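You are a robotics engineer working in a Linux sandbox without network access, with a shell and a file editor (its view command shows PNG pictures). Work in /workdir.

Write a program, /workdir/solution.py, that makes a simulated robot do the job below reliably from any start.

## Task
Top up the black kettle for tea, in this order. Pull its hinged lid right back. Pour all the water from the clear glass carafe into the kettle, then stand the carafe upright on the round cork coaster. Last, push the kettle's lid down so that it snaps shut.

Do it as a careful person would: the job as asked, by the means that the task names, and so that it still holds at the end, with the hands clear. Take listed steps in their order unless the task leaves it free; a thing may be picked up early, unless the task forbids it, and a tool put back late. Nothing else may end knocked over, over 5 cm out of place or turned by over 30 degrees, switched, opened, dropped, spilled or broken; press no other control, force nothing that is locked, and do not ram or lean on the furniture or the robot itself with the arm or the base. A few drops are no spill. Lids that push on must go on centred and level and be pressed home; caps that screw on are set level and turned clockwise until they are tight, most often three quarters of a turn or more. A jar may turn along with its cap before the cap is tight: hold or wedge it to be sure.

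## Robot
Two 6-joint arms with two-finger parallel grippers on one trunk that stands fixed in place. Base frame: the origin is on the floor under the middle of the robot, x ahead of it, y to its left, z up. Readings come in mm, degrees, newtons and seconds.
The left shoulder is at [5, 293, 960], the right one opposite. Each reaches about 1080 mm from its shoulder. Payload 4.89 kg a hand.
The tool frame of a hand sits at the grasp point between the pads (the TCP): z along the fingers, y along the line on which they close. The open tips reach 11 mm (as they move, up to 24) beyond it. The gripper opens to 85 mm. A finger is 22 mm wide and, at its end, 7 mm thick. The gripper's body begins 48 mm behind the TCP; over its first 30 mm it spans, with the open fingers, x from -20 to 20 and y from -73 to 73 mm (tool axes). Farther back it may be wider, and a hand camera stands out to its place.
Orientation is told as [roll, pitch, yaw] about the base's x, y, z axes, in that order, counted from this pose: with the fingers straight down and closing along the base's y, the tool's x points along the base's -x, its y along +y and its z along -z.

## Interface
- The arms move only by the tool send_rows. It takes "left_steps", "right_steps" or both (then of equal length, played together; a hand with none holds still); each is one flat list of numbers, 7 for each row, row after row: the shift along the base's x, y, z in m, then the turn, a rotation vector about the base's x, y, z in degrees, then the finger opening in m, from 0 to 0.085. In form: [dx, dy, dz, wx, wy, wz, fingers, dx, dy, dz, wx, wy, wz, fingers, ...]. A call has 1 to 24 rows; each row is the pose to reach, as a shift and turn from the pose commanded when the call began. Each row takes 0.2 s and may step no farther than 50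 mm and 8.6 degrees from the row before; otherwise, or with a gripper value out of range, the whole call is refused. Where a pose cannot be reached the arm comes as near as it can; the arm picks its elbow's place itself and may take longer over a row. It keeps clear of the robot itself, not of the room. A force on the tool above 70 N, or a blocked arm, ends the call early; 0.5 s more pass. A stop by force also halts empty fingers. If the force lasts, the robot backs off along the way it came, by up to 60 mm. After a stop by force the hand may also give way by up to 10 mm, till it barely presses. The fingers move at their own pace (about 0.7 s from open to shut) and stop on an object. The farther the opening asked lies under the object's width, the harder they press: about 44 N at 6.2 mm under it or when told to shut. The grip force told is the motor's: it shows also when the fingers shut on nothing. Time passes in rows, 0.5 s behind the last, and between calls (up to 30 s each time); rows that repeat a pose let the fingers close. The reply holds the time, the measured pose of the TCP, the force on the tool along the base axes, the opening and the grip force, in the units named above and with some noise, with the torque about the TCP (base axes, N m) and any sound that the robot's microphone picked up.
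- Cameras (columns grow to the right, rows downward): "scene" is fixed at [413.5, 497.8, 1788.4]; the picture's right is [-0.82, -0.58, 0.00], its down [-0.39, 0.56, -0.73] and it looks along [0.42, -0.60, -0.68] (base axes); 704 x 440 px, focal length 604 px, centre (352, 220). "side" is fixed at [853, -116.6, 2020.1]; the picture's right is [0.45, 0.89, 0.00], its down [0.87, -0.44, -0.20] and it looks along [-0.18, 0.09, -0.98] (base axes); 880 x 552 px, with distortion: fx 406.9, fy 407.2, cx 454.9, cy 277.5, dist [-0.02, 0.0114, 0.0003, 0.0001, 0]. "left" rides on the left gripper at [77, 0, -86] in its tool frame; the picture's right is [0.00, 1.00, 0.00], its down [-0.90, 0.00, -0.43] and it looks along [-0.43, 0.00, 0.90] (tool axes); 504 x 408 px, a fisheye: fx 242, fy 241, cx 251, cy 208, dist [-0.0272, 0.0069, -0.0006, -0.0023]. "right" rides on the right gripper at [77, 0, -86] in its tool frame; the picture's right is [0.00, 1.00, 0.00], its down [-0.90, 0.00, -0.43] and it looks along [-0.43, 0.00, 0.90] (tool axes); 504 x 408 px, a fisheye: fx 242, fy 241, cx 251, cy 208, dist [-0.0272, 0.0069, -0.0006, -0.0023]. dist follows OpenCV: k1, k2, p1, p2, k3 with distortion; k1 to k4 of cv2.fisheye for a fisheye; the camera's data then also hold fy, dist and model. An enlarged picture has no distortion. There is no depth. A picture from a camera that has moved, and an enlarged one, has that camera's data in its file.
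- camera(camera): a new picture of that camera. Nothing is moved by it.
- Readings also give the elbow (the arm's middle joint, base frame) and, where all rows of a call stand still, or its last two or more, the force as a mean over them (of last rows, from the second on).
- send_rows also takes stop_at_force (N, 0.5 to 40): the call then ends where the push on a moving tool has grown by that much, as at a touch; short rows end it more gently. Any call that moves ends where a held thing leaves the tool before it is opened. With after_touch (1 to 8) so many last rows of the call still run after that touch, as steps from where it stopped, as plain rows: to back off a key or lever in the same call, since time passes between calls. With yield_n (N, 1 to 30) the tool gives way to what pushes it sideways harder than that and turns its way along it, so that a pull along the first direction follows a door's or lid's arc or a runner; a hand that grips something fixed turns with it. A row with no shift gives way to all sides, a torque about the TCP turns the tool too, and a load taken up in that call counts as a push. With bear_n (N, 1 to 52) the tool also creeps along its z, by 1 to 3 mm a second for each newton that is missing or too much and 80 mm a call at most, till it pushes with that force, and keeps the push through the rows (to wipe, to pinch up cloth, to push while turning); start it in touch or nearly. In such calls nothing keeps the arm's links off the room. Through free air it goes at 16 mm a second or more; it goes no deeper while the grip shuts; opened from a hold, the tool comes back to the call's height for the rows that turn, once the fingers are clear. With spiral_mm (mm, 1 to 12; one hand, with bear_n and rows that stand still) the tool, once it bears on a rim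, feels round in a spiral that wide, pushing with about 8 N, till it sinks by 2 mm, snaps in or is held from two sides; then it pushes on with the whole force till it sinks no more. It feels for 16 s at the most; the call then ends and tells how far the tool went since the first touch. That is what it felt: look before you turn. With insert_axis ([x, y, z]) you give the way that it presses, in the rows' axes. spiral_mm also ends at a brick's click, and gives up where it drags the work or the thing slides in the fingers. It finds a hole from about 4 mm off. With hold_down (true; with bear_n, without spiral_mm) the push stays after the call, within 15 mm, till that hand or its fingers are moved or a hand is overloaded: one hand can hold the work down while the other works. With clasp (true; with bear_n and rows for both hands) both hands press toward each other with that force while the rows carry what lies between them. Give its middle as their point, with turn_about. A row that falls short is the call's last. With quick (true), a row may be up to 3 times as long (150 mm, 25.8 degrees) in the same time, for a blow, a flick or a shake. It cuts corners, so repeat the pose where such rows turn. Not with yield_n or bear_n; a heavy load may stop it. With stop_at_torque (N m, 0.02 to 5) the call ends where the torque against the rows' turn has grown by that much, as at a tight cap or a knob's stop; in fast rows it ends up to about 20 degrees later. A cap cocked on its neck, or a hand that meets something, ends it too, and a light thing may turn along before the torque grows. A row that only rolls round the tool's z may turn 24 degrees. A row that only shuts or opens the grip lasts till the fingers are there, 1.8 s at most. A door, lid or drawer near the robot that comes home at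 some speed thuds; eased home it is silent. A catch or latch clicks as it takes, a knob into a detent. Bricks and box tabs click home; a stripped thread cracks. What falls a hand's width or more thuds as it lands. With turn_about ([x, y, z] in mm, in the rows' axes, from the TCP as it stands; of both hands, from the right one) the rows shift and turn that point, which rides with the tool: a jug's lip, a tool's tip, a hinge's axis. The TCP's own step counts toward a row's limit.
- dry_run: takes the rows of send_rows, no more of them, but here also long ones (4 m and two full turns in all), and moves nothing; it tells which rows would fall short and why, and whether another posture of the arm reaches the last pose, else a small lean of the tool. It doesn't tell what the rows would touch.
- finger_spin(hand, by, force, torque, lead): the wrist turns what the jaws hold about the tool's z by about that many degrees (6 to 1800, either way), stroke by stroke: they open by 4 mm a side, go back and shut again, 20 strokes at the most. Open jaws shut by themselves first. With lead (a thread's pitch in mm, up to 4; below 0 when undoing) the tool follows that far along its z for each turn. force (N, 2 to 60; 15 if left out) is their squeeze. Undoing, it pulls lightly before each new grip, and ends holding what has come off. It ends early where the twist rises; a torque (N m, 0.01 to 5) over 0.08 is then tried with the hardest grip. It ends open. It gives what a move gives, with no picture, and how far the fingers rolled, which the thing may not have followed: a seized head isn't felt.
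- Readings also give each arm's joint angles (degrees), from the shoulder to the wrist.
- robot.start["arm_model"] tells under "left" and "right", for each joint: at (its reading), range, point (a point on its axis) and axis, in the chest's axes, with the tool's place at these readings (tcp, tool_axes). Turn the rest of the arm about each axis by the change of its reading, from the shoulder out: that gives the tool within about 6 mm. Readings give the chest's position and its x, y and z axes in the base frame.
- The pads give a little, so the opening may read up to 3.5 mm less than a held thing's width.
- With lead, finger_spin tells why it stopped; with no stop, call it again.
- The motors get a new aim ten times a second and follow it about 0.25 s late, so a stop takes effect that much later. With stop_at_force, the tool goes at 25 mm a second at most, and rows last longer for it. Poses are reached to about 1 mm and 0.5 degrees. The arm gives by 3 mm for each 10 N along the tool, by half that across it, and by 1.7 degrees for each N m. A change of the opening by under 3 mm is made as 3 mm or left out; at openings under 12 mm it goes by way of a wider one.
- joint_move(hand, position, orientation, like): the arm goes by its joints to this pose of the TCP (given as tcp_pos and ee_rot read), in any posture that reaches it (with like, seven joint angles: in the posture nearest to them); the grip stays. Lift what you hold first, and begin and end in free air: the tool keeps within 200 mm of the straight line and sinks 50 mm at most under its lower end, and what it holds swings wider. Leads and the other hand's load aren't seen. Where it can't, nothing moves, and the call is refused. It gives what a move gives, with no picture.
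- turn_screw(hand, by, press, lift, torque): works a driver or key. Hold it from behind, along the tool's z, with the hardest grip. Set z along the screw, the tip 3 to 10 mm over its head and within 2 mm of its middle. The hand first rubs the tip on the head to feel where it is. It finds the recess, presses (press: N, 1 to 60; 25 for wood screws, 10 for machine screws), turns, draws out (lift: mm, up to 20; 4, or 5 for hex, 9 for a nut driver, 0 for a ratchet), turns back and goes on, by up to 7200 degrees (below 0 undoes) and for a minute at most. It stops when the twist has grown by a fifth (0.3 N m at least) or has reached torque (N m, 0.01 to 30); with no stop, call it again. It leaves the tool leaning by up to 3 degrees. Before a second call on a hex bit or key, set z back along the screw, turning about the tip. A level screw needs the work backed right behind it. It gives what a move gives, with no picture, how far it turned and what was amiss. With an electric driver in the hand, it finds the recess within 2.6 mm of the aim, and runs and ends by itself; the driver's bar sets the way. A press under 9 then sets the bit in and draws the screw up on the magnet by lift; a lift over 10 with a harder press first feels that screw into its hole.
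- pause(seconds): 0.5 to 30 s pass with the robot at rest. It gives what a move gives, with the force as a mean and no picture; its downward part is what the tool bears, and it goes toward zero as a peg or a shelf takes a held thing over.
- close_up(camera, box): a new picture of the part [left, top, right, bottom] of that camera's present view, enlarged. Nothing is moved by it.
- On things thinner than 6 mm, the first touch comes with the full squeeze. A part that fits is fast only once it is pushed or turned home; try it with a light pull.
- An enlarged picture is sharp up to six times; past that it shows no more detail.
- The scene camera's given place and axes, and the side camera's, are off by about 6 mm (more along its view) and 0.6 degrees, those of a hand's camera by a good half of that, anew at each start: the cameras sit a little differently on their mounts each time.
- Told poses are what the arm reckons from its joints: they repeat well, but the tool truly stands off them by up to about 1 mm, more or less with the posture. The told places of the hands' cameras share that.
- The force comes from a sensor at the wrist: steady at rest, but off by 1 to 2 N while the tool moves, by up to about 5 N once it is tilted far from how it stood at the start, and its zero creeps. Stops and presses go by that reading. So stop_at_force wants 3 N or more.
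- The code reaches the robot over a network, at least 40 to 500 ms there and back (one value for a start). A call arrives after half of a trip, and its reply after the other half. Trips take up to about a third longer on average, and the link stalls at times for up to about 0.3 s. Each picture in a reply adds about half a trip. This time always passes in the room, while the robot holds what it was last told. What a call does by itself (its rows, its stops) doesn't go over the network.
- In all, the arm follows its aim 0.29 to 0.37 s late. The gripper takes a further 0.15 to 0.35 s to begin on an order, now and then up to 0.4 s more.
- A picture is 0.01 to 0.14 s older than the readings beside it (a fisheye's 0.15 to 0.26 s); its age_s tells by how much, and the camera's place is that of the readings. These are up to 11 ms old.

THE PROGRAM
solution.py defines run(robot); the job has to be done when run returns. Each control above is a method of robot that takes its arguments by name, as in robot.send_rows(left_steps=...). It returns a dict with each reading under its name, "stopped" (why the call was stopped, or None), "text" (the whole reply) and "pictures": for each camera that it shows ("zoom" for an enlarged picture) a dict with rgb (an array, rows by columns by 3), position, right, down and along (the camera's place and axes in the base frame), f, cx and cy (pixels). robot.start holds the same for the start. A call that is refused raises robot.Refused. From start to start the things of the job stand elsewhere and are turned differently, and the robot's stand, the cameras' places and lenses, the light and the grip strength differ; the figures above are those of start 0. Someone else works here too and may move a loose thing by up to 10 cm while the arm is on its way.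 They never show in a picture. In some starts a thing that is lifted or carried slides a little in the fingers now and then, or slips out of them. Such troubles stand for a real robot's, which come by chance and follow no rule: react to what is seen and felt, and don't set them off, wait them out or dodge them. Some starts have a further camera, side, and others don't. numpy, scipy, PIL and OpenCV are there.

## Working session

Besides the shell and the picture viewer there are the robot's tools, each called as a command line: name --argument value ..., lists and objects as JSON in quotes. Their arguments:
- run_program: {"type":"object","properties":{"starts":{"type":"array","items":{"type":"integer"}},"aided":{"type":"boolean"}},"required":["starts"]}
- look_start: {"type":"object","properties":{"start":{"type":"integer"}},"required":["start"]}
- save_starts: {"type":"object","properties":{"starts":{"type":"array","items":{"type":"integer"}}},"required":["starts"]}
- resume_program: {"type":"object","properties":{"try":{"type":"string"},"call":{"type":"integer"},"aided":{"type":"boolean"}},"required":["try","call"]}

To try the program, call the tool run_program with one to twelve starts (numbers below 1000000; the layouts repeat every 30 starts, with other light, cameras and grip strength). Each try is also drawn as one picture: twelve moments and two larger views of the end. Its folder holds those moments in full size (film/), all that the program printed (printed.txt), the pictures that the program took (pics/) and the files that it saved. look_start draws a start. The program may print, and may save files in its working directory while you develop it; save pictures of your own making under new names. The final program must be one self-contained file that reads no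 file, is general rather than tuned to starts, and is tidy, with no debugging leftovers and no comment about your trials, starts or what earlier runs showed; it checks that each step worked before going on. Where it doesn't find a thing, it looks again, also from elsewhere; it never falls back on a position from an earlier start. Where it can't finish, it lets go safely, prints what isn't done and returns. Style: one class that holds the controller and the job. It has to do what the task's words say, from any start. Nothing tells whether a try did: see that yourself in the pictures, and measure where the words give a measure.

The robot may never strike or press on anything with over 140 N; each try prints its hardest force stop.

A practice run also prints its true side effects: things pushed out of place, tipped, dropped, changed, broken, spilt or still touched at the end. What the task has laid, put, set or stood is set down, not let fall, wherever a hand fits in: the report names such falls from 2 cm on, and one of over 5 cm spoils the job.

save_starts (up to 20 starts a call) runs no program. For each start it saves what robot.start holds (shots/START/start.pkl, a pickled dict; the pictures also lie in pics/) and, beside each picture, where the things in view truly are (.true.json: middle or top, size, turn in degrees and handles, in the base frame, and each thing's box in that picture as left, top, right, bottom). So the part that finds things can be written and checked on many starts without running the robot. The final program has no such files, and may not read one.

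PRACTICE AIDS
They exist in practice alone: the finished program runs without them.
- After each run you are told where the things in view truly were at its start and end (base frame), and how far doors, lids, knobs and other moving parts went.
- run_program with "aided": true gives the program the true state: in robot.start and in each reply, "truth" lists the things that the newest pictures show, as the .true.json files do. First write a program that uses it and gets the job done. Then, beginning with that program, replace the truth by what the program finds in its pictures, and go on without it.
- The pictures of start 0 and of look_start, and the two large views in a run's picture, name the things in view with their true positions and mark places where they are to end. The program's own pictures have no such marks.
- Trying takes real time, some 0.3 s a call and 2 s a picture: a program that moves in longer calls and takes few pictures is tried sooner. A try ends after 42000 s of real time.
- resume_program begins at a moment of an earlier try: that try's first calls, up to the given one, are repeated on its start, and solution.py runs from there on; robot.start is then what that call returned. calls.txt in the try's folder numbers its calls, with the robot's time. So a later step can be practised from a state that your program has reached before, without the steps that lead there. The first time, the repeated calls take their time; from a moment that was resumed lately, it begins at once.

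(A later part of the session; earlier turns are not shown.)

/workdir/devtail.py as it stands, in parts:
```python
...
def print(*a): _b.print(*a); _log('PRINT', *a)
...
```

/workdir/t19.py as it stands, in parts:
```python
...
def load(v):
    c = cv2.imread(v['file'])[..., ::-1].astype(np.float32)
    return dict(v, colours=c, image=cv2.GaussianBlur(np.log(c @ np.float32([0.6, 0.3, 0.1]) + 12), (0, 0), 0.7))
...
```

run_program --starts '[48832,881550,120661,115952,717423,449494,531155,541446,641047,26110,437111,133402]' --aided false

```text
start 48832: the program ran to its end; ended at 282 s after 142 calls; force stops 0; side effects: none; picture: runs/020_start48832/film.png
truly, at the start (base frame, mm): kettle lid middle [901.0, 85.0, 1060.0], turned to -0.0 degrees (shut 0.0, open 82.0); carafe middle [884.0, -137.0, 970.0], turned -112.0 degrees; kettle middle [900.0, 57.0, 959.0], turned -90.0 degrees; coaster middle [659.0, -280.0, 848.0], turned 58.0 degrees
truly, at the end (base frame, mm): kettle lid middle [903.0, 82.0, 1060.0], turned to -0.0 degrees (shut 0.0, open 82.0); carafe middle [658.0, -282.0, 976.0], turned -99.0 degrees; kettle middle [902.0, 54.0, 959.0], turned -91.0 degrees; coaster middle [659.0, -280.0, 848.0], turned 58.0 degrees
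truly, parts that move: kettle lid turns from 0 (shut) to 82 (open) degrees: -0 at the start, -0 to 81.9 on the way, -0 at the end; kettle switch turns from 0 (shut) to 14 (open) degrees: 0 at the start, 0 to 0 on the way, 0 at the end; kitchen scale tare button slides from 0 (shut) to 2 (open) mm: -0 at the start, -0 to -0 on the way, -0 at the end; top sink counter drawer slides from 0 (shut) to 485 (open) mm: 0 at the start, 0 to 0 on the way, 0 at the end
Done: the water is in the kettle, the carafe is on the coaster and the lid is shut.

start 881550: the program ran to its end; ended at 270 s after 142 calls; force stops 0; side effects: none; picture: runs/020_start881550/film.png
truly, at the start (base frame, mm): kettle lid middle [951.0, 135.0, 1060.0], turned to -0.0 degrees (shut 0.0, open 82.0); carafe middle [1060.0, -228.0, 970.0], turned 68.0 degrees; kettle middle [950.0, 107.0, 959.0], turned -90.0 degrees; coaster middle [760.0, -207.0, 848.0], turned 62.0 degrees
truly, at the end (base frame, mm): kettle lid middle [952.0, 133.0, 1060.0], turned to -0.0 degrees (shut 0.0, open 82.0); carafe middle [761.0, -208.0, 976.0], turned 88.0 degrees; kettle middle [951.0, 105.0, 959.0], turned -92.0 degrees; coaster middle [760.0, -207.0, 848.0], turned 62.0 degrees
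truly, parts that move: kettle lid turns from 0 (shut) to 82 (open) degrees: -0 at the start, -0 to 81.9 on the way, -0 at the end; kettle switch turns from 0 (shut) to 14 (open) degrees: 0 at the start, 0 to 0 on the way, 0 at the end; kitchen scale tare button slides from 0 (shut) to 2 (open) mm: -0 at the start, -0 to -0 on the way, -0 at the end; top sink counter drawer slides from 0 (shut) to 485 (open) mm: 0 at the start, 0 to 0 on the way, 0 at the end; tap spout turns from 0 (shut) to 60 (open) degrees: 0 at the start, 0 to 0 on the way, 0 at the end; tap lever turns from 0 (shut) to 40 (open) degrees: 0 at the start, 0 to 0 on the way, 0 at the end
Done: the water is in the kettle, the carafe is on the coaster and the lid is shut.

start 120661: the program ran to its end; ended at 254 s after 142 calls; force stops 0; side effects: none; picture: runs/020_start120661/film.png
truly, at the start (base frame, mm): kettle lid middle [901.0, 85.0, 1060.0], turned to -0.0 degrees (shut 0.0, open 82.0); carafe middle [1062.0, -166.0, 970.0], turned -68.0 degrees; kettle middle [900.0, 57.0, 959.0], turned -90.0 degrees; coaster middle [609.0, -224.0, 848.0], turned 97.0 degrees
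truly, at the end (base frame, mm): kettle lid middle [901.0, 82.0, 1060.0], turned to -0.0 degrees (shut 0.0, open 82.0); carafe middle [610.0, -222.0, 976.0], turned -46.0 degrees; kettle middle [900.0, 54.0, 959.0], turned -92.0 degrees; coaster middle [609.0, -224.0, 848.0], turned 97.0 degrees
truly, parts that move: kettle lid turns from 0 (shut) to 82 (open) degrees: -0 at the start, -0 to 82 on the way, -0 at the end; kettle switch turns from 0 (shut) to 14 (open) degrees: 0 at the start, 0 to 0 on the way, 0 at the end; kitchen scale tare button slides from 0 (shut) to 2 (open) mm: -0 at the start, -0 to -0 on the way, -0 at the end; top sink counter drawer slides from 0 (shut) to 485 (open) mm: 0 at the start, 0 to 0 on the way, 0 at the end; tap spout turns from 0 (shut) to 60 (open) degrees: 0 at the start, 0 to 0 on the way, 0 at the end
Done: the water is in the kettle, the carafe is on the coaster and the lid is shut.

start 115952: the program ran to its end; ended at 239 s after 142 calls; force stops 0; side effects: none; picture: runs/020_start115952/film.png
truly, at the start (base frame, mm): kettle lid middle [851.0, 135.0, 1060.0], turned to -0.0 degrees (shut 0.0, open 82.0); carafe middle [915.0, -124.0, 970.0], turned -8.0 degrees; kettle middle [850.0, 107.0, 959.0], turned -90.0 degrees; coaster middle [573.0, -178.0, 848.0], turned 174.0 degrees
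truly, at the end (base frame, mm): kettle lid middle [852.0, 133.0, 1060.0], turned to -0.0 degrees (shut 0.0, open 82.0); carafe middle [571.0, -178.0, 976.0], turned 8.0 degrees; kettle middle [851.0, 105.0, 959.0], turned -91.0 degrees; coaster middle [573.0, -178.0, 848.0], turned 174.0 degrees
truly, parts that move: kettle lid turns from 0 (shut) to 82 (open) degrees: -0 at the start, -0 to 82 on the way, -0 at the end; kettle switch turns from 0 (shut) to 14 (open) degrees: 0 at the start, 0 to 0 on the way, 0 at the end; kitchen scale tare button slides from 0 (shut) to 2 (open) mm: -0 at the start, -0 to -0 on the way, -0 at the end; top sink counter drawer slides from 0 (shut) to 485 (open) mm: 0 at the start, 0 to 0 on the way, 0 at the end; tap spout turns from 0 (shut) to 60 (open) degrees: 0 at the start, 0 to 0 on the way, 0 at the end
Done: the water is in the kettle, the carafe is on the coaster and the lid is shut.

start 717423: the program ran to its end; ended at 283 s after 142 calls; force stops 0; side effects: none; picture: runs/020_start717423/film.png
truly, at the start (base frame, mm): kettle lid middle [851.0, 85.0, 1060.0], turned to -0.0 degrees (shut 0.0, open 82.0); carafe middle [861.0, -259.0, 970.0], turned 34.0 degrees; kettle middle [850.0, 57.0, 959.0], turned -90.0 degrees; coaster middle [599.0, -241.0, 848.0], turned 80.0 degrees
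truly, at the end (base frame, mm): kettle lid middle [853.0, 84.0, 1060.0], turned to -0.0 degrees (shut 0.0, open 82.0); carafe middle [598.0, -243.0, 976.0], turned 53.0 degrees; kettle middle [852.0, 56.0, 959.0], turned -91.0 degrees; coaster middle [599.0, -241.0, 848.0], turned 80.0 degrees
truly, parts that move: kettle lid turns from 0 (shut) to 82 (open) degrees: -0 at the start, -0 to 82 on the way, -0 at the end; kettle switch turns from 0 (shut) to 14 (open) degrees: 0 at the start, 0 to 0 on the way, 0 at the end; kitchen scale tare button slides from 0 (shut) to 2 (open) mm: -0 at the start, -0 to -0 on the way, -0 at the end; top sink counter drawer slides from 0 (shut) to 485 (open) mm: 0 at the start, 0 to 0 on the way, 0 at the end; tap spout turns from 0 (shut) to 60 (open) degrees: 0 at the start, 0 to 0 on the way, 0 at the end
Done: the water is in the kettle, the carafe is on the coaster and the lid is shut.

start 449494: the program ran to its end; ended at 301 s after 142 calls; force stops 0; side effects: none; picture: runs/020_start449494/film.png
truly, at the start (base frame, mm): kettle lid middle [851.0, 85.0, 1060.0], turned to -0.0 degrees (shut 0.0, open 82.0); carafe middle [836.0, -248.0, 970.0], turned 77.0 degrees; kettle middle [850.0, 57.0, 959.0], turned -90.0 degrees; coaster middle [757.0, -100.0, 848.0], turned -111.0 degrees
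truly, at the end (base frame, mm): kettle lid middle [851.0, 83.0, 1060.0], turned to -0.0 degrees (shut 0.0, open 82.0); carafe middle [756.0, -98.0, 976.0], turned 98.0 degrees; kettle middle [850.0, 55.0, 959.0], turned -91.0 degrees; coaster middle [757.0, -100.0, 848.0], turned -111.0 degrees
truly, parts that move: kettle lid turns from 0 (shut) to 82 (open) degrees: -0 at the start, -0 to 81.9 on the way, -0 at the end; kettle switch turns from 0 (shut) to 14 (open) degrees: 0 at the start, 0 to 0 on the way, 0 at the end; kitchen scale tare button slides from 0 (shut) to 2 (open) mm: -0 at the start, -0 to -0 on the way, -0 at the end; top sink counter drawer slides from 0 (shut) to 485 (open) mm: 0 at the start, 0 to 0 on the way, 0 at the end; tap spout turns from 0 (shut) to 60 (open) degrees: 0 at the start, 0 to 0 on the way, 0 at the end
Done: the water is in the kettle, the carafe is on the coaster and the lid is shut.

start 531155: the program ran to its end; ended at 243 s after 142 calls; force stops 0; side effects: none; picture: runs/020_start531155/film.png
truly, at the start (base frame, mm): kettle lid middle [951.0, 185.0, 1060.0], turned to -0.0 degrees (shut 0.0, open 82.0); carafe middle [1014.0, -46.0, 970.0], turned 174.0 degrees; kettle middle [950.0, 157.0, 959.0], turned -90.0 degrees; coaster middle [761.0, -104.0, 848.0], turned 88.0 degrees
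truly, at the end (base frame, mm): kettle lid middle [951.0, 183.0, 1060.0], turned to -0.0 degrees (shut 0.0, open 82.0); carafe middle [761.0, -104.0, 976.0], turned -173.0 degrees; kettle middle [951.0, 155.0, 959.0], turned -90.0 degrees; coaster middle [761.0, -104.0, 848.0], turned 88.0 degrees
truly, parts that move: kettle lid turns from 0 (shut) to 82 (open) degrees: -0 at the start, -0 to 82 on the way, -0 at the end; kettle switch turns from 0 (shut) to 14 (open) degrees: 0 at the start, 0 to 0 on the way, 0 at the end; kitchen scale tare button slides from 0 (shut) to 2 (open) mm: -0 at the start, -0 to -0 on the way, -0 at the end; top sink counter drawer slides from 0 (shut) to 485 (open) mm: 0 at the start, 0 to 0 on the way, 0 at the end
Done: the water is in the kettle, the carafe is on the coaster and the lid is shut.

start 541446: the program ran to its end; ended at 274 s after 142 calls; force stops 0; side effects: none; picture: runs/020_start541446/film.png
truly, at the start (base frame, mm): kettle lid middle [951.0, 135.0, 1060.0], turned to -0.0 degrees (shut 0.0, open 82.0); carafe middle [1034.0, -204.0, 970.0], turned 125.0 degrees; kettle middle [950.0, 107.0, 959.0], turned -90.0 degrees; coaster middle [741.0, -158.0, 848.0], turned -122.0 degrees
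truly, at the end (base frame, mm): kettle lid middle [952.0, 132.0, 1060.0], turned to -0.0 degrees (shut 0.0, open 82.0); carafe middle [740.0, -159.0, 976.0], turned 137.0 degrees; kettle middle [951.0, 104.0, 959.0], turned -91.0 degrees; coaster middle [741.0, -158.0, 848.0], turned -122.0 degrees
truly, parts that move: kettle lid turns from 0 (shut) to 82 (open) degrees: -0 at the start, -0 to 82 on the way, -0 at the end; kettle switch turns from 0 (shut) to 14 (open) degrees: 0 at the start, 0 to 0 on the way, 0 at the end; kitchen scale tare button slides from 0 (shut) to 2 (open) mm: -0 at the start, -0 to -0 on the way, -0 at the end; top sink counter drawer slides from 0 (shut) to 485 (open) mm: 0 at the start, 0 to 0 on the way, 0 at the end; tap spout turns from 0 (shut) to 60 (open) degrees: 0 at the start, 0 to 0 on the way, 0 at the end
Done: the water is in the kettle, the carafe is on the coaster and the lid is shut.

start 641047: the program ran to its end; ended at 254 s after 143 calls; force stops 0; side effects: none; picture: runs/020_start641047/film.png
truly, at the start (base frame, mm): kettle lid middle [901.0, 85.0, 1060.0], turned to -0.0 degrees (shut 0.0, open 82.0); carafe middle [1055.0, -263.0, 970.0], turned 65.0 degrees; kettle middle [900.0, 57.0, 959.0], turned -90.0 degrees; coaster middle [623.0, -284.0, 848.0], turned 49.0 degrees
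truly, at the end (base frame, mm): kettle lid middle [900.0, 79.0, 1060.0], turned to -0.0 degrees (shut 0.0, open 82.0); carafe middle [626.0, -282.0, 976.0], turned 84.0 degrees; kettle middle [898.0, 51.0, 959.0], turned -92.0 degrees; coaster middle [623.0, -284.0, 848.0], turned 49.0 degrees
truly, parts that move: kettle lid turns from 0 (shut) to 82 (open) degrees: -0 at the start, -0 to 82 on the way, -0 at the end; kettle switch turns from 0 (shut) to 14 (open) degrees: 0 at the start, 0 to 0 on the way, 0 at the end; kitchen scale tare button slides from 0 (shut) to 2 (open) mm: -0 at the start, -0 to -0 on the way, -0 at the end; top sink counter drawer slides from 0 (shut) to 485 (open) mm: 0 at the start, 0 to 0 on the way, 0 at the end; tap spout turns from 0 (shut) to 60 (open) degrees: 0 at the start, 0 to 0 on the way, 0 at the end; tap lever turns from 0 (shut) to 40 (open) degrees: 0 at the start, 0 to 0 on the way, 0 at the end
Done: the water is in the kettle, the carafe is on the coaster and the lid is shut.

start 26110: the program ran to its end; ended at 310 s after 143 calls; force stops 0; side effects: none; picture: runs/020_start26110/film.png
truly, at the start (base frame, mm): kettle lid middle [901.0, 85.0, 1060.0], turned to -0.0 degrees (shut 0.0, open 82.0); carafe middle [983.0, -182.0, 970.0], turned 99.0 degrees; kettle middle [900.0, 57.0, 959.0], turned -90.0 degrees; coaster middle [657.0, -244.0, 848.0], turned -66.0 degrees
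truly, at the end (base frame, mm): kettle lid middle [902.0, 82.0, 1060.0], turned to -0.0 degrees (shut 0.0, open 82.0); carafe middle [657.0, -244.0, 976.0], turned 110.0 degrees; kettle middle [901.0, 54.0, 959.0], turned -90.0 degrees; coaster middle [657.0, -244.0, 848.0], turned -66.0 degrees
truly, parts that move: kettle lid turns from 0 (shut) to 82 (open) degrees: -0 at the start, -0 to 81.8 on the way, -0 at the end; kettle switch turns from 0 (shut) to 14 (open) degrees: 0 at the start, 0 to 0 on the way, 0 at the end; kitchen scale tare button slides from 0 (shut) to 2 (open) mm: -0 at the start, -0 to -0 on the way, -0 at the end; top sink counter drawer slides from 0 (shut) to 485 (open) mm: 0 at the start, 0 to 0 on the way, 0 at the end; tap spout turns from 0 (shut) to 60 (open) degrees: 0 at the start, 0 to 0 on the way, 0 at the end
Done: the water is in the kettle, the carafe is on the coaster and the lid is shut.

start 437111: the program ran to its end; ended at 262 s after 142 calls; force stops 0; side effects: none; picture: runs/020_start437111/film.png
truly, at the start (base frame, mm): kettle lid middle [951.0, 135.0, 1060.0], turned to -0.0 degrees (shut 0.0, open 82.0); carafe middle [853.0, -108.0, 970.0], turned 81.0 degrees; kettle middle [950.0, 107.0, 959.0], turned -90.0 degrees; coaster middle [698.0, -175.0, 848.0], turned 11.0 degrees
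truly, at the end (base frame, mm): kettle lid middle [951.0, 132.0, 1060.0], turned to -0.0 degrees (shut 0.0, open 82.0); carafe middle [699.0, -175.0, 976.0], turned 92.0 degrees; kettle middle [951.0, 104.0, 959.0], turned -90.0 degrees; coaster middle [698.0, -175.0, 848.0], turned 11.0 degrees
truly, parts that move: kettle lid turns from 0 (shut) to 82 (open) degrees: -0 at the start, -0 to 81.9 on the way, -0 at the end; kettle switch turns from 0 (shut) to 14 (open) degrees: 0 at the start, 0 to 0 on the way, 0 at the end; kitchen scale tare button slides from 0 (shut) to 2 (open) mm: -0 at the start, -0 to -0 on the way, -0 at the end; top sink counter drawer slides from 0 (shut) to 485 (open) mm: 0 at the start, 0 to 0 on the way, 0 at the end
Done: the water is in the kettle, the carafe is on the coaster and the lid is shut.

start 133402: the program ran to its end; ended at 259 s after 143 calls; force stops 0; side effects: none; picture: runs/020_start133402/film.png
truly, at the start (base frame, mm): kettle lid middle [901.0, 85.0, 1060.0], turned to -0.0 degrees (shut 0.0, open 82.0); carafe middle [884.0, -137.0, 970.0], turned -112.0 degrees; kettle middle [900.0, 57.0, 959.0], turned -90.0 degrees; coaster middle [659.0, -280.0, 848.0], turned 58.0 degrees
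truly, at the end (base frame, mm): kettle lid middle [901.0, 83.0, 1060.0], turned to -0.0 degrees (shut 0.0, open 82.0); carafe middle [659.0, -279.0, 976.0], turned -100.0 degrees; kettle middle [900.0, 55.0, 959.0], turned -90.0 degrees; coaster middle [659.0, -280.0, 848.0], turned 58.0 degrees
truly, parts that move: kettle lid turns from 0 (shut) to 82 (open) degrees: -0 at the start, -0 to 81.8 on the way, -0 at the end; kettle switch turns from 0 (shut) to 14 (open) degrees: 0 at the start, 0 to 0 on the way, 0 at the end; kitchen scale tare button slides from 0 (shut) to 2 (open) mm: -0 at the start, -0 to -0 on the way, -0 at the end; top sink counter drawer slides from 0 (shut) to 485 (open) mm: 0 at the start, 0 to 0 on the way, 0 at the end
Done: the water is in the kettle, the carafe is on the coaster and the lid is shut.
```

```bash
cd /workdir && for r in runs/020_*; do printf "%7s " ${r#*start}; awk '{printf "%s", ($4=="send_rows"?"m":($4=="close_up"?"Z":($4=="pause"?"p":"?")))}' $r/calls.txt; echo; done
python3 - <<'E'
from PIL import Image, ImageDraw
import glob
rs=sorted(glob.glob('runs/020_*'))
for name,idx in (('carafes',-7),('lids',-1)):
    W=Image.new('RGB',(504*4,504*3))
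    for i,r in enumerate(rs):
        im=Image.open(sorted(glob.glob(r+'/pics/*_zoom.png'))[idx]).convert('RGB'); ImageDraw.Draw(im).text((5,5),r[14:],fill=(255,255,0))
        W.paste(im,(504*(i%4),504*(i//4)))
    W.save(f'/tmp/{name}.png')
E
export OMP_NUM_THREADS=1 OPENBLAS_NUM_THREADS=1; python3 rep3.py rec4.pkl 'runs/020_*' 2>&1 | grep -v '^Done' | cut -c1-200
python3 - <<'E'
import pickle, numpy as np
np.set_printoptions(precision=1,suppress=True,linewidth=200)
for r,v in pickle.load(open('rec4.pkl','rb')).items(): print(r[14:].rjust(7),*[e['in_hand'][[0,2,3,4]] for e in v if e['kind']=='held'])
E
cmp final.py solution.py && cmp solution.py runs/020_start133402/solution.py && echo identical
```

```text
 115952 mmZZmmZZZZmZmZmZmmZZZZmmZZZZmZmZmZmZmmZmmpmpmZmmpmpmmmmmmmmmmZmZmZmmZZmZmZmpmmpmmpmZmmmZmmmmppmpmmZmmZmpmmpmmmZZZZmmmmZmZmZmZmmmmmmmZmmmmmZmmm
 120661 mmZZmmZZZZmZmZmZmmZZZZmmZZZZmZmZmZmZmmZmmpmpmZmmpmpmmmmmmmmmmZmZmZmmZZmZmZmpmmpmmpmZmmmZmmmmppmpmmZmmZmpmmpmmmZZZZmmmmZmZmZmZmmmmmmmZmmmmmZmmm
 133402 mmZZmmZZZZmZmZmZmmZZZZmmZZZZmZmZmZmZmmZmmpmpmZmmpmpmmmmmmmmmmZmZmZmmZZmZmZmpmmpmmpmZmmmZmmmmmppmpmmZmmZmpmmpmmmZZZZmmmmZmZmZmZmmmmmmmZmmmmmZmmm
  26110 mmZZmmZZZZmZmZmZmmZZZZmmZZZZmZmZmZmZmmZmmpmpmZmmpmpmmmmmmmmmmZmZmZmmZZmZmZmpmmpmmpmZmmmZmmmmmppmpmmZmmZmpmmpmmmZZZZmmmmZmZmZmZmmmmmmmZmmmmmZmmm
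 437111 mmZZmmZZZZmZmZmZmmZZZZmmZZZZmZmZmZmZmmZmmpmpmZmmpmpmmmmmmmmmmZmZmZmmZZmZmZmpmmpmmpmZmmmZmmmmppmpmmZmmZmpmmpmmmZZZZmmmmZmZmZmZmmmmmmmZmmmmmZmmm
 449494 mmZZmmZZZZmZmZmZmmZZZZmmZZZZmZmZmZmZmmZmmpmpmZmmpmpmmmmmmmmmmZmZmZmmZZmZmZmpmmpmmpmZmmmZmmmmppmpmmZmmZmpmmpmmmZZZZmmmmZmZmZmZmmmmmmmZmmmmmZmmm
  48832 mmZZmmZZZZmZmZmZmmZZZZmmZZZZmZmZmZmZmmZmmpmpmZmmpmpmmmmmmmmmmZmZmZmmZZmZmZmpmmpmmpmZmmmZmmmmppmpmmZmmZmpmmpmmmZZZZmmmmZmZmZmZmmmmmmmZmmmmmZmmm
 531155 mmZZmmZZZZmZmZmZmmZZZZmmZZZZmZmZmZmZmmZmmpmpmZmmpmpmmmmmmmmmmZmZmZmmZZmZmZmpmmpmmpmZmmmZmmmmppmpmmZmmZmpmmpmmmZZZZmmmmZmZmZmZmmmmmmmZmmmmmZmmm
 541446 mmZZmmZZZZmZmZmZmmZZZZmmZZZZmZmZmZmZmmZmmpmpmZmmpmpmmmmmmmmmmZmZmZmmZZmZmZmpmmpmmpmZmmmZmmmmppmpmmZmmZmpmmpmmmZZZZmmmmZmZmZmZmmmmmmmZmmmmmZmmm
 641047 mmZZmmZZZZmZmZmZmmZZZZmmZZZZmZmZmZmZmmZmmpmpmZmmpmpmmmmmmmmmmZmZmZmmZZmZmZmpmmpmmmpmZmmmZmmmmppmpmmZmmZmpmmpmmmZZZZmmmmZmZmZmZmmmmmmmZmmmmmZmmm
 717423 mmZZmmZZZZmZmZmZmmZZZZmmZZZZmZmZmZmZmmZmmpmpmZmmpmpmmmmmmmmmmZmZmZmmZZmZmZmpmmpmmpmZmmmZmmmmppmpmmZmmZmpmmpmmmZZZZmmmmZmZmZmZmmmmmmmZmmmmmZmmm
 881550 mmZZmmZZZZmZmZmZmmZZZZmmZZZZmZmZmZmZmmZmmpmpmZmmpmpmmmmmmmmmmZmZmZmmZZmZmZmpmmpmmpmZmmmZmmmmppmpmmZmmZmpmmpmmmZZZZmmmmZmZmZmZmmmmmmmZmmmmmZmmm
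start120661 0 o0.18 n0.28 n0.30 n0.30 n0.31 n0.29 h0.29 h0.29 h0.33 h0.28 n0.22
start115952 0 o0.21 n0.33 n0.33 n0.32 n0.32 n0.32 h0.32 h0.26 h0.28 h0.24 n0.25
start133402 0 o0.21 n0.27 n0.24 n0.26 n0.33 n0.31 h0.29 h0.28 h0.28 h0.28 n0.23
_start26110 0 o0.30 n0.34 n0.36 n0.34 n0.36 n0.33 h0.33 h0.30 h0.23 h0.24 n0.23
start437111 0 o0.27 n0.30 n0.34 n0.30 n0.28 n0.28 h0.30 h0.28 h0.28 h0.26 n0.26
start449494 0 o0.21 n0.32 n0.30 n0.32 n0.32 n0.30 h0.30 h0.26 h0.30 h0.31 n0.27
start531155 0 o0.28 n0.31 n0.33 n0.30 n0.34 n0.33 h0.31 h0.27 h0.29 h0.29 n0.27
_start48832 0 o0.25 n0.29 n0.31 n0.30 n0.29 n0.27 h0.26 h0.25 h0.28 h0.22 n0.25
start541446 0 o0.31 n0.31 n0.38 n0.31 n0.33 n0.31 h0.27 h0.26 h0.25 h0.26 n0.26
start641047 0 o0.17 n0.32 n0.35 n0.28 n0.34 n0.33 h0.23 h0.21 h0.34 h0.27 n0.27
start717423 0 o0.27 n0.30 n0.31 n0.31 n0.30 n0.29 h0.30 h0.28 h0.27 h0.27 n0.26
start881550 0 o0.22 n0.34 n0.35 n0.30 n0.34 n0.32 h0.28 h0.33 h0.28 h0.24 n0.23
 115952 [ 0.6  2.9 -0.4  0. ] [-0.7  4.  -2.9  0. ] [-0.2  1.3 -3.7 -1.3] [ 0.7  2.5 -2.8 -1. ]
 120661 [0.5 1.5 0.3 0. ] [-0.5  2.1  6.8  0. ] [-0.4 -1.   6.3 -1.6] [ 2.4 -0.7  6.5 -2.4]
 133402 [0.6 5.3 0.  0. ] [-0.4  5.3  0.   0. ] [ 1.2  0.2 -0.7 -0.7] [ 2.2  0.7 -0.9 -0.8]
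  26110 [ 9.9  3.2 -1.8  0. ] [ 6.5  3.5 -2.6  0. ] [ 0.1 -4.4 -3.5 -0.8] [ 0.5 -3.7 -2.6 -1.1]
 437111 [-0.1  4.1 -1.1  0. ] [-0.3  4.7 -0.3  0. ] [-0.   1.2 -1.1 -1.4] [ 0.7  3.8 -0.7 -0.9]
 449494 [ 0.5  4.4 -0.5  0. ] [-1.3  4.6  0.2  0. ] [ 0.1  1.5 -0.6 -0.5] [-0.   1.2 -0.6 -0.9]
  48832 [ 1.7  1.5 -1.8  0. ] [-0.7  1.8 -1.1  0. ] [ 1.4 -2.2 -2.8 -0.2] [ 0.6 -2.1 -2.4 -0.7]
 531155 [ 1.7 -0.1 -0.8  0. ] [-0.5  1.2 -2.8  0. ] [-0.2 -1.9 -3.1  0.1] [-0.  -0.6 -2.9 -0.2]
 541446 [ 4.5  1.2 -1.   0. ] [ 3.8  1.9 -0.8  0. ] [ 5.7 -7.4 -2.2  0.2] [ 4.6 -6.9 -2.5  0. ]
 641047 [-1.2  3.6  0.1  0. ] [0.3 4.8 1.9 0. ] [ 1.5  1.9  2.3 -1.2] [ 2.5  2.   3.1 -1. ]
 717423 [ 2.   3.7 -0.9  0. ] [-0.   4.6 -0.4  0. ] [ 1.5  2.2 -1.2 -0.6] [ 1.   3.3 -0.7 -0.3]
 881550 [ 4.  -1.5 -1.5  0. ] [ 1.6 -0.3 -1.1  0. ] [ 3.9 -5.5 -1.7 -0.1] [ 3.9 -4.4 -1.3 -0.2]
identical
```

View /tmp/carafes.png

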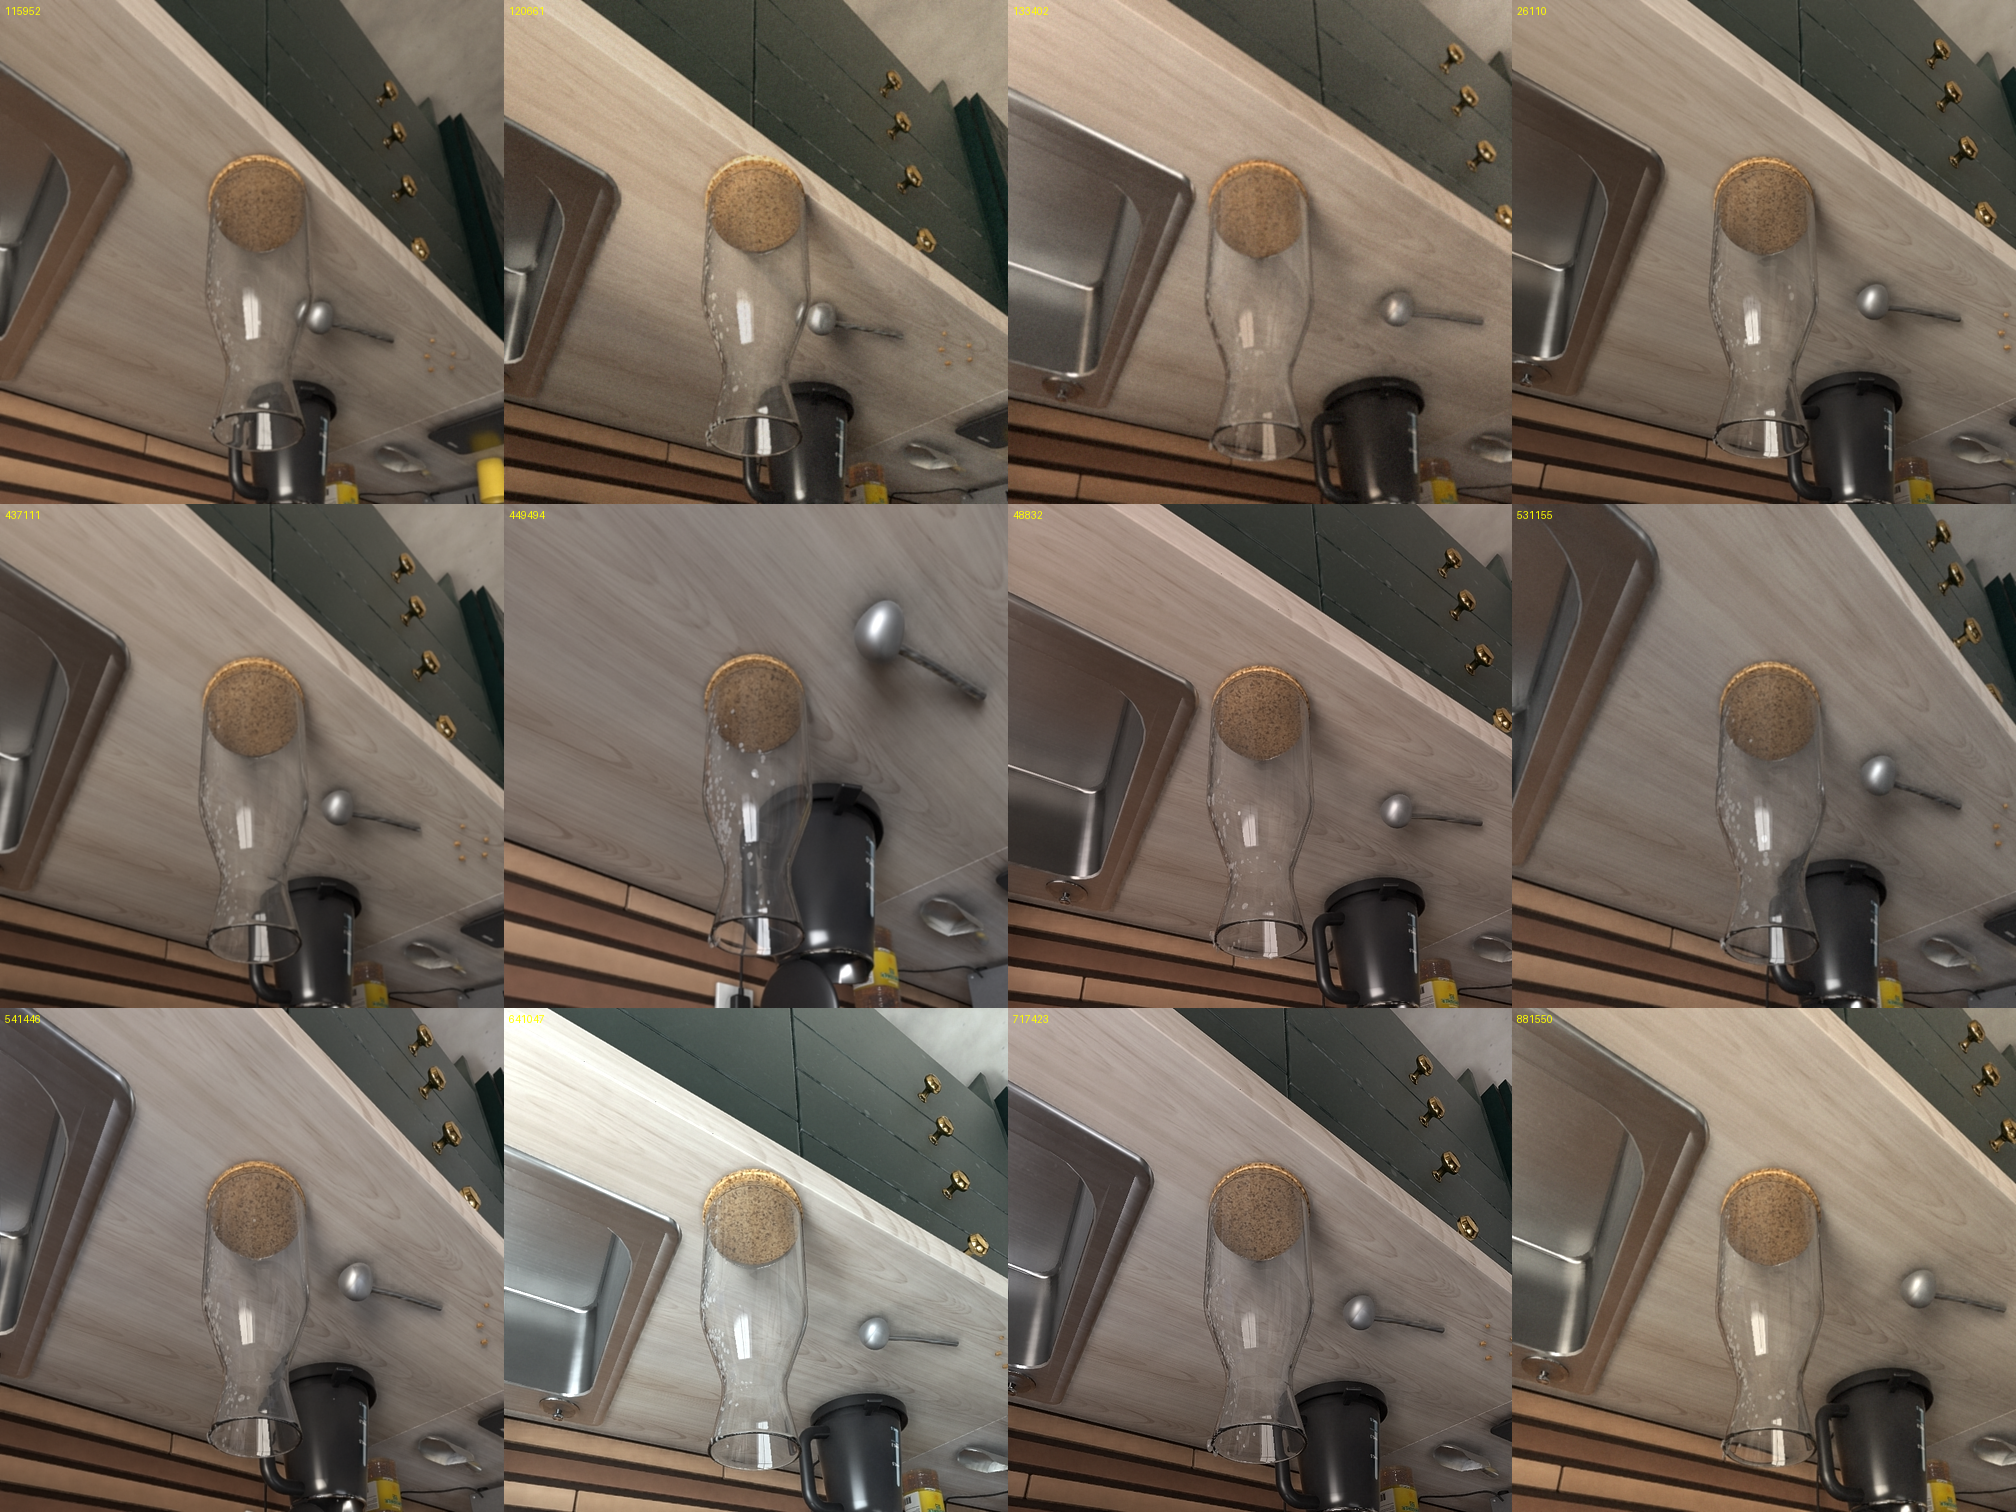

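View /tmp/lids.png

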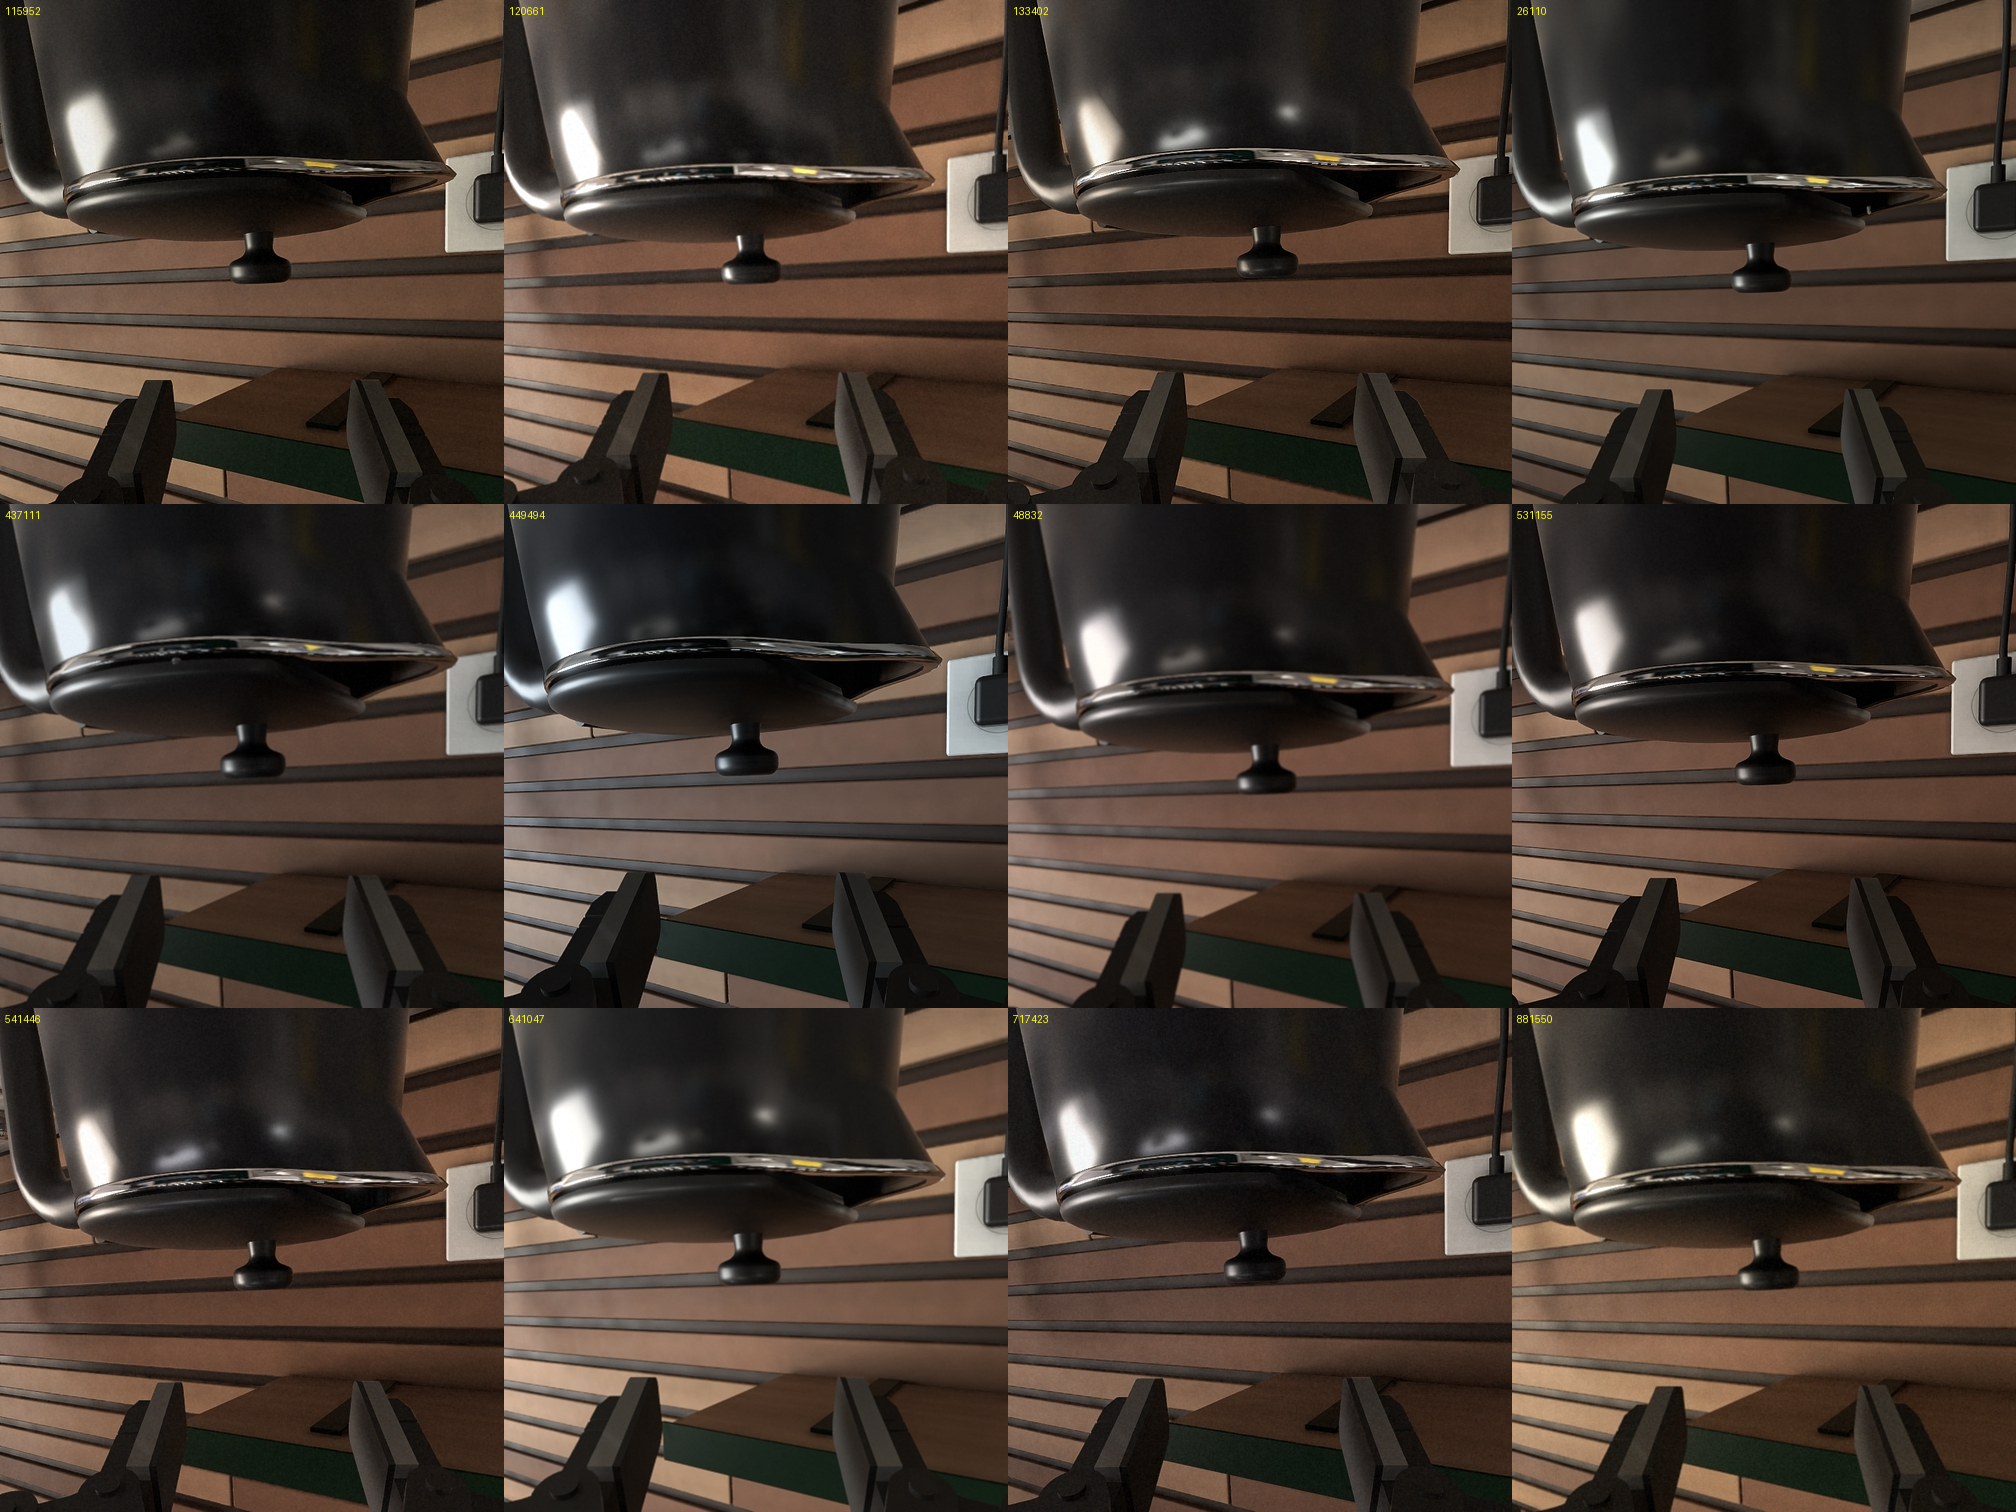

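View /workdir/runs/020_start641047/film.png

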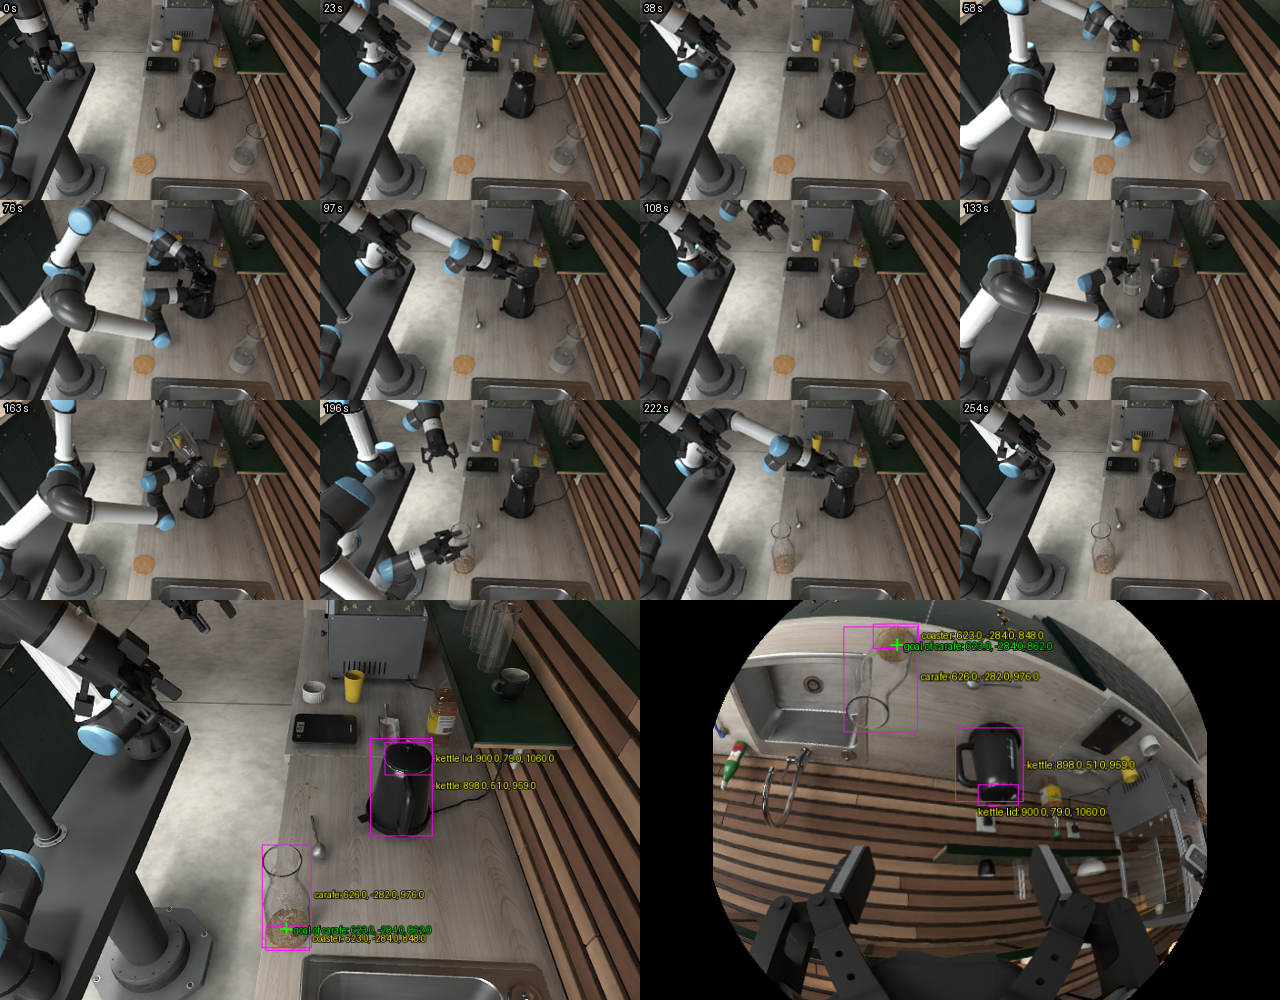

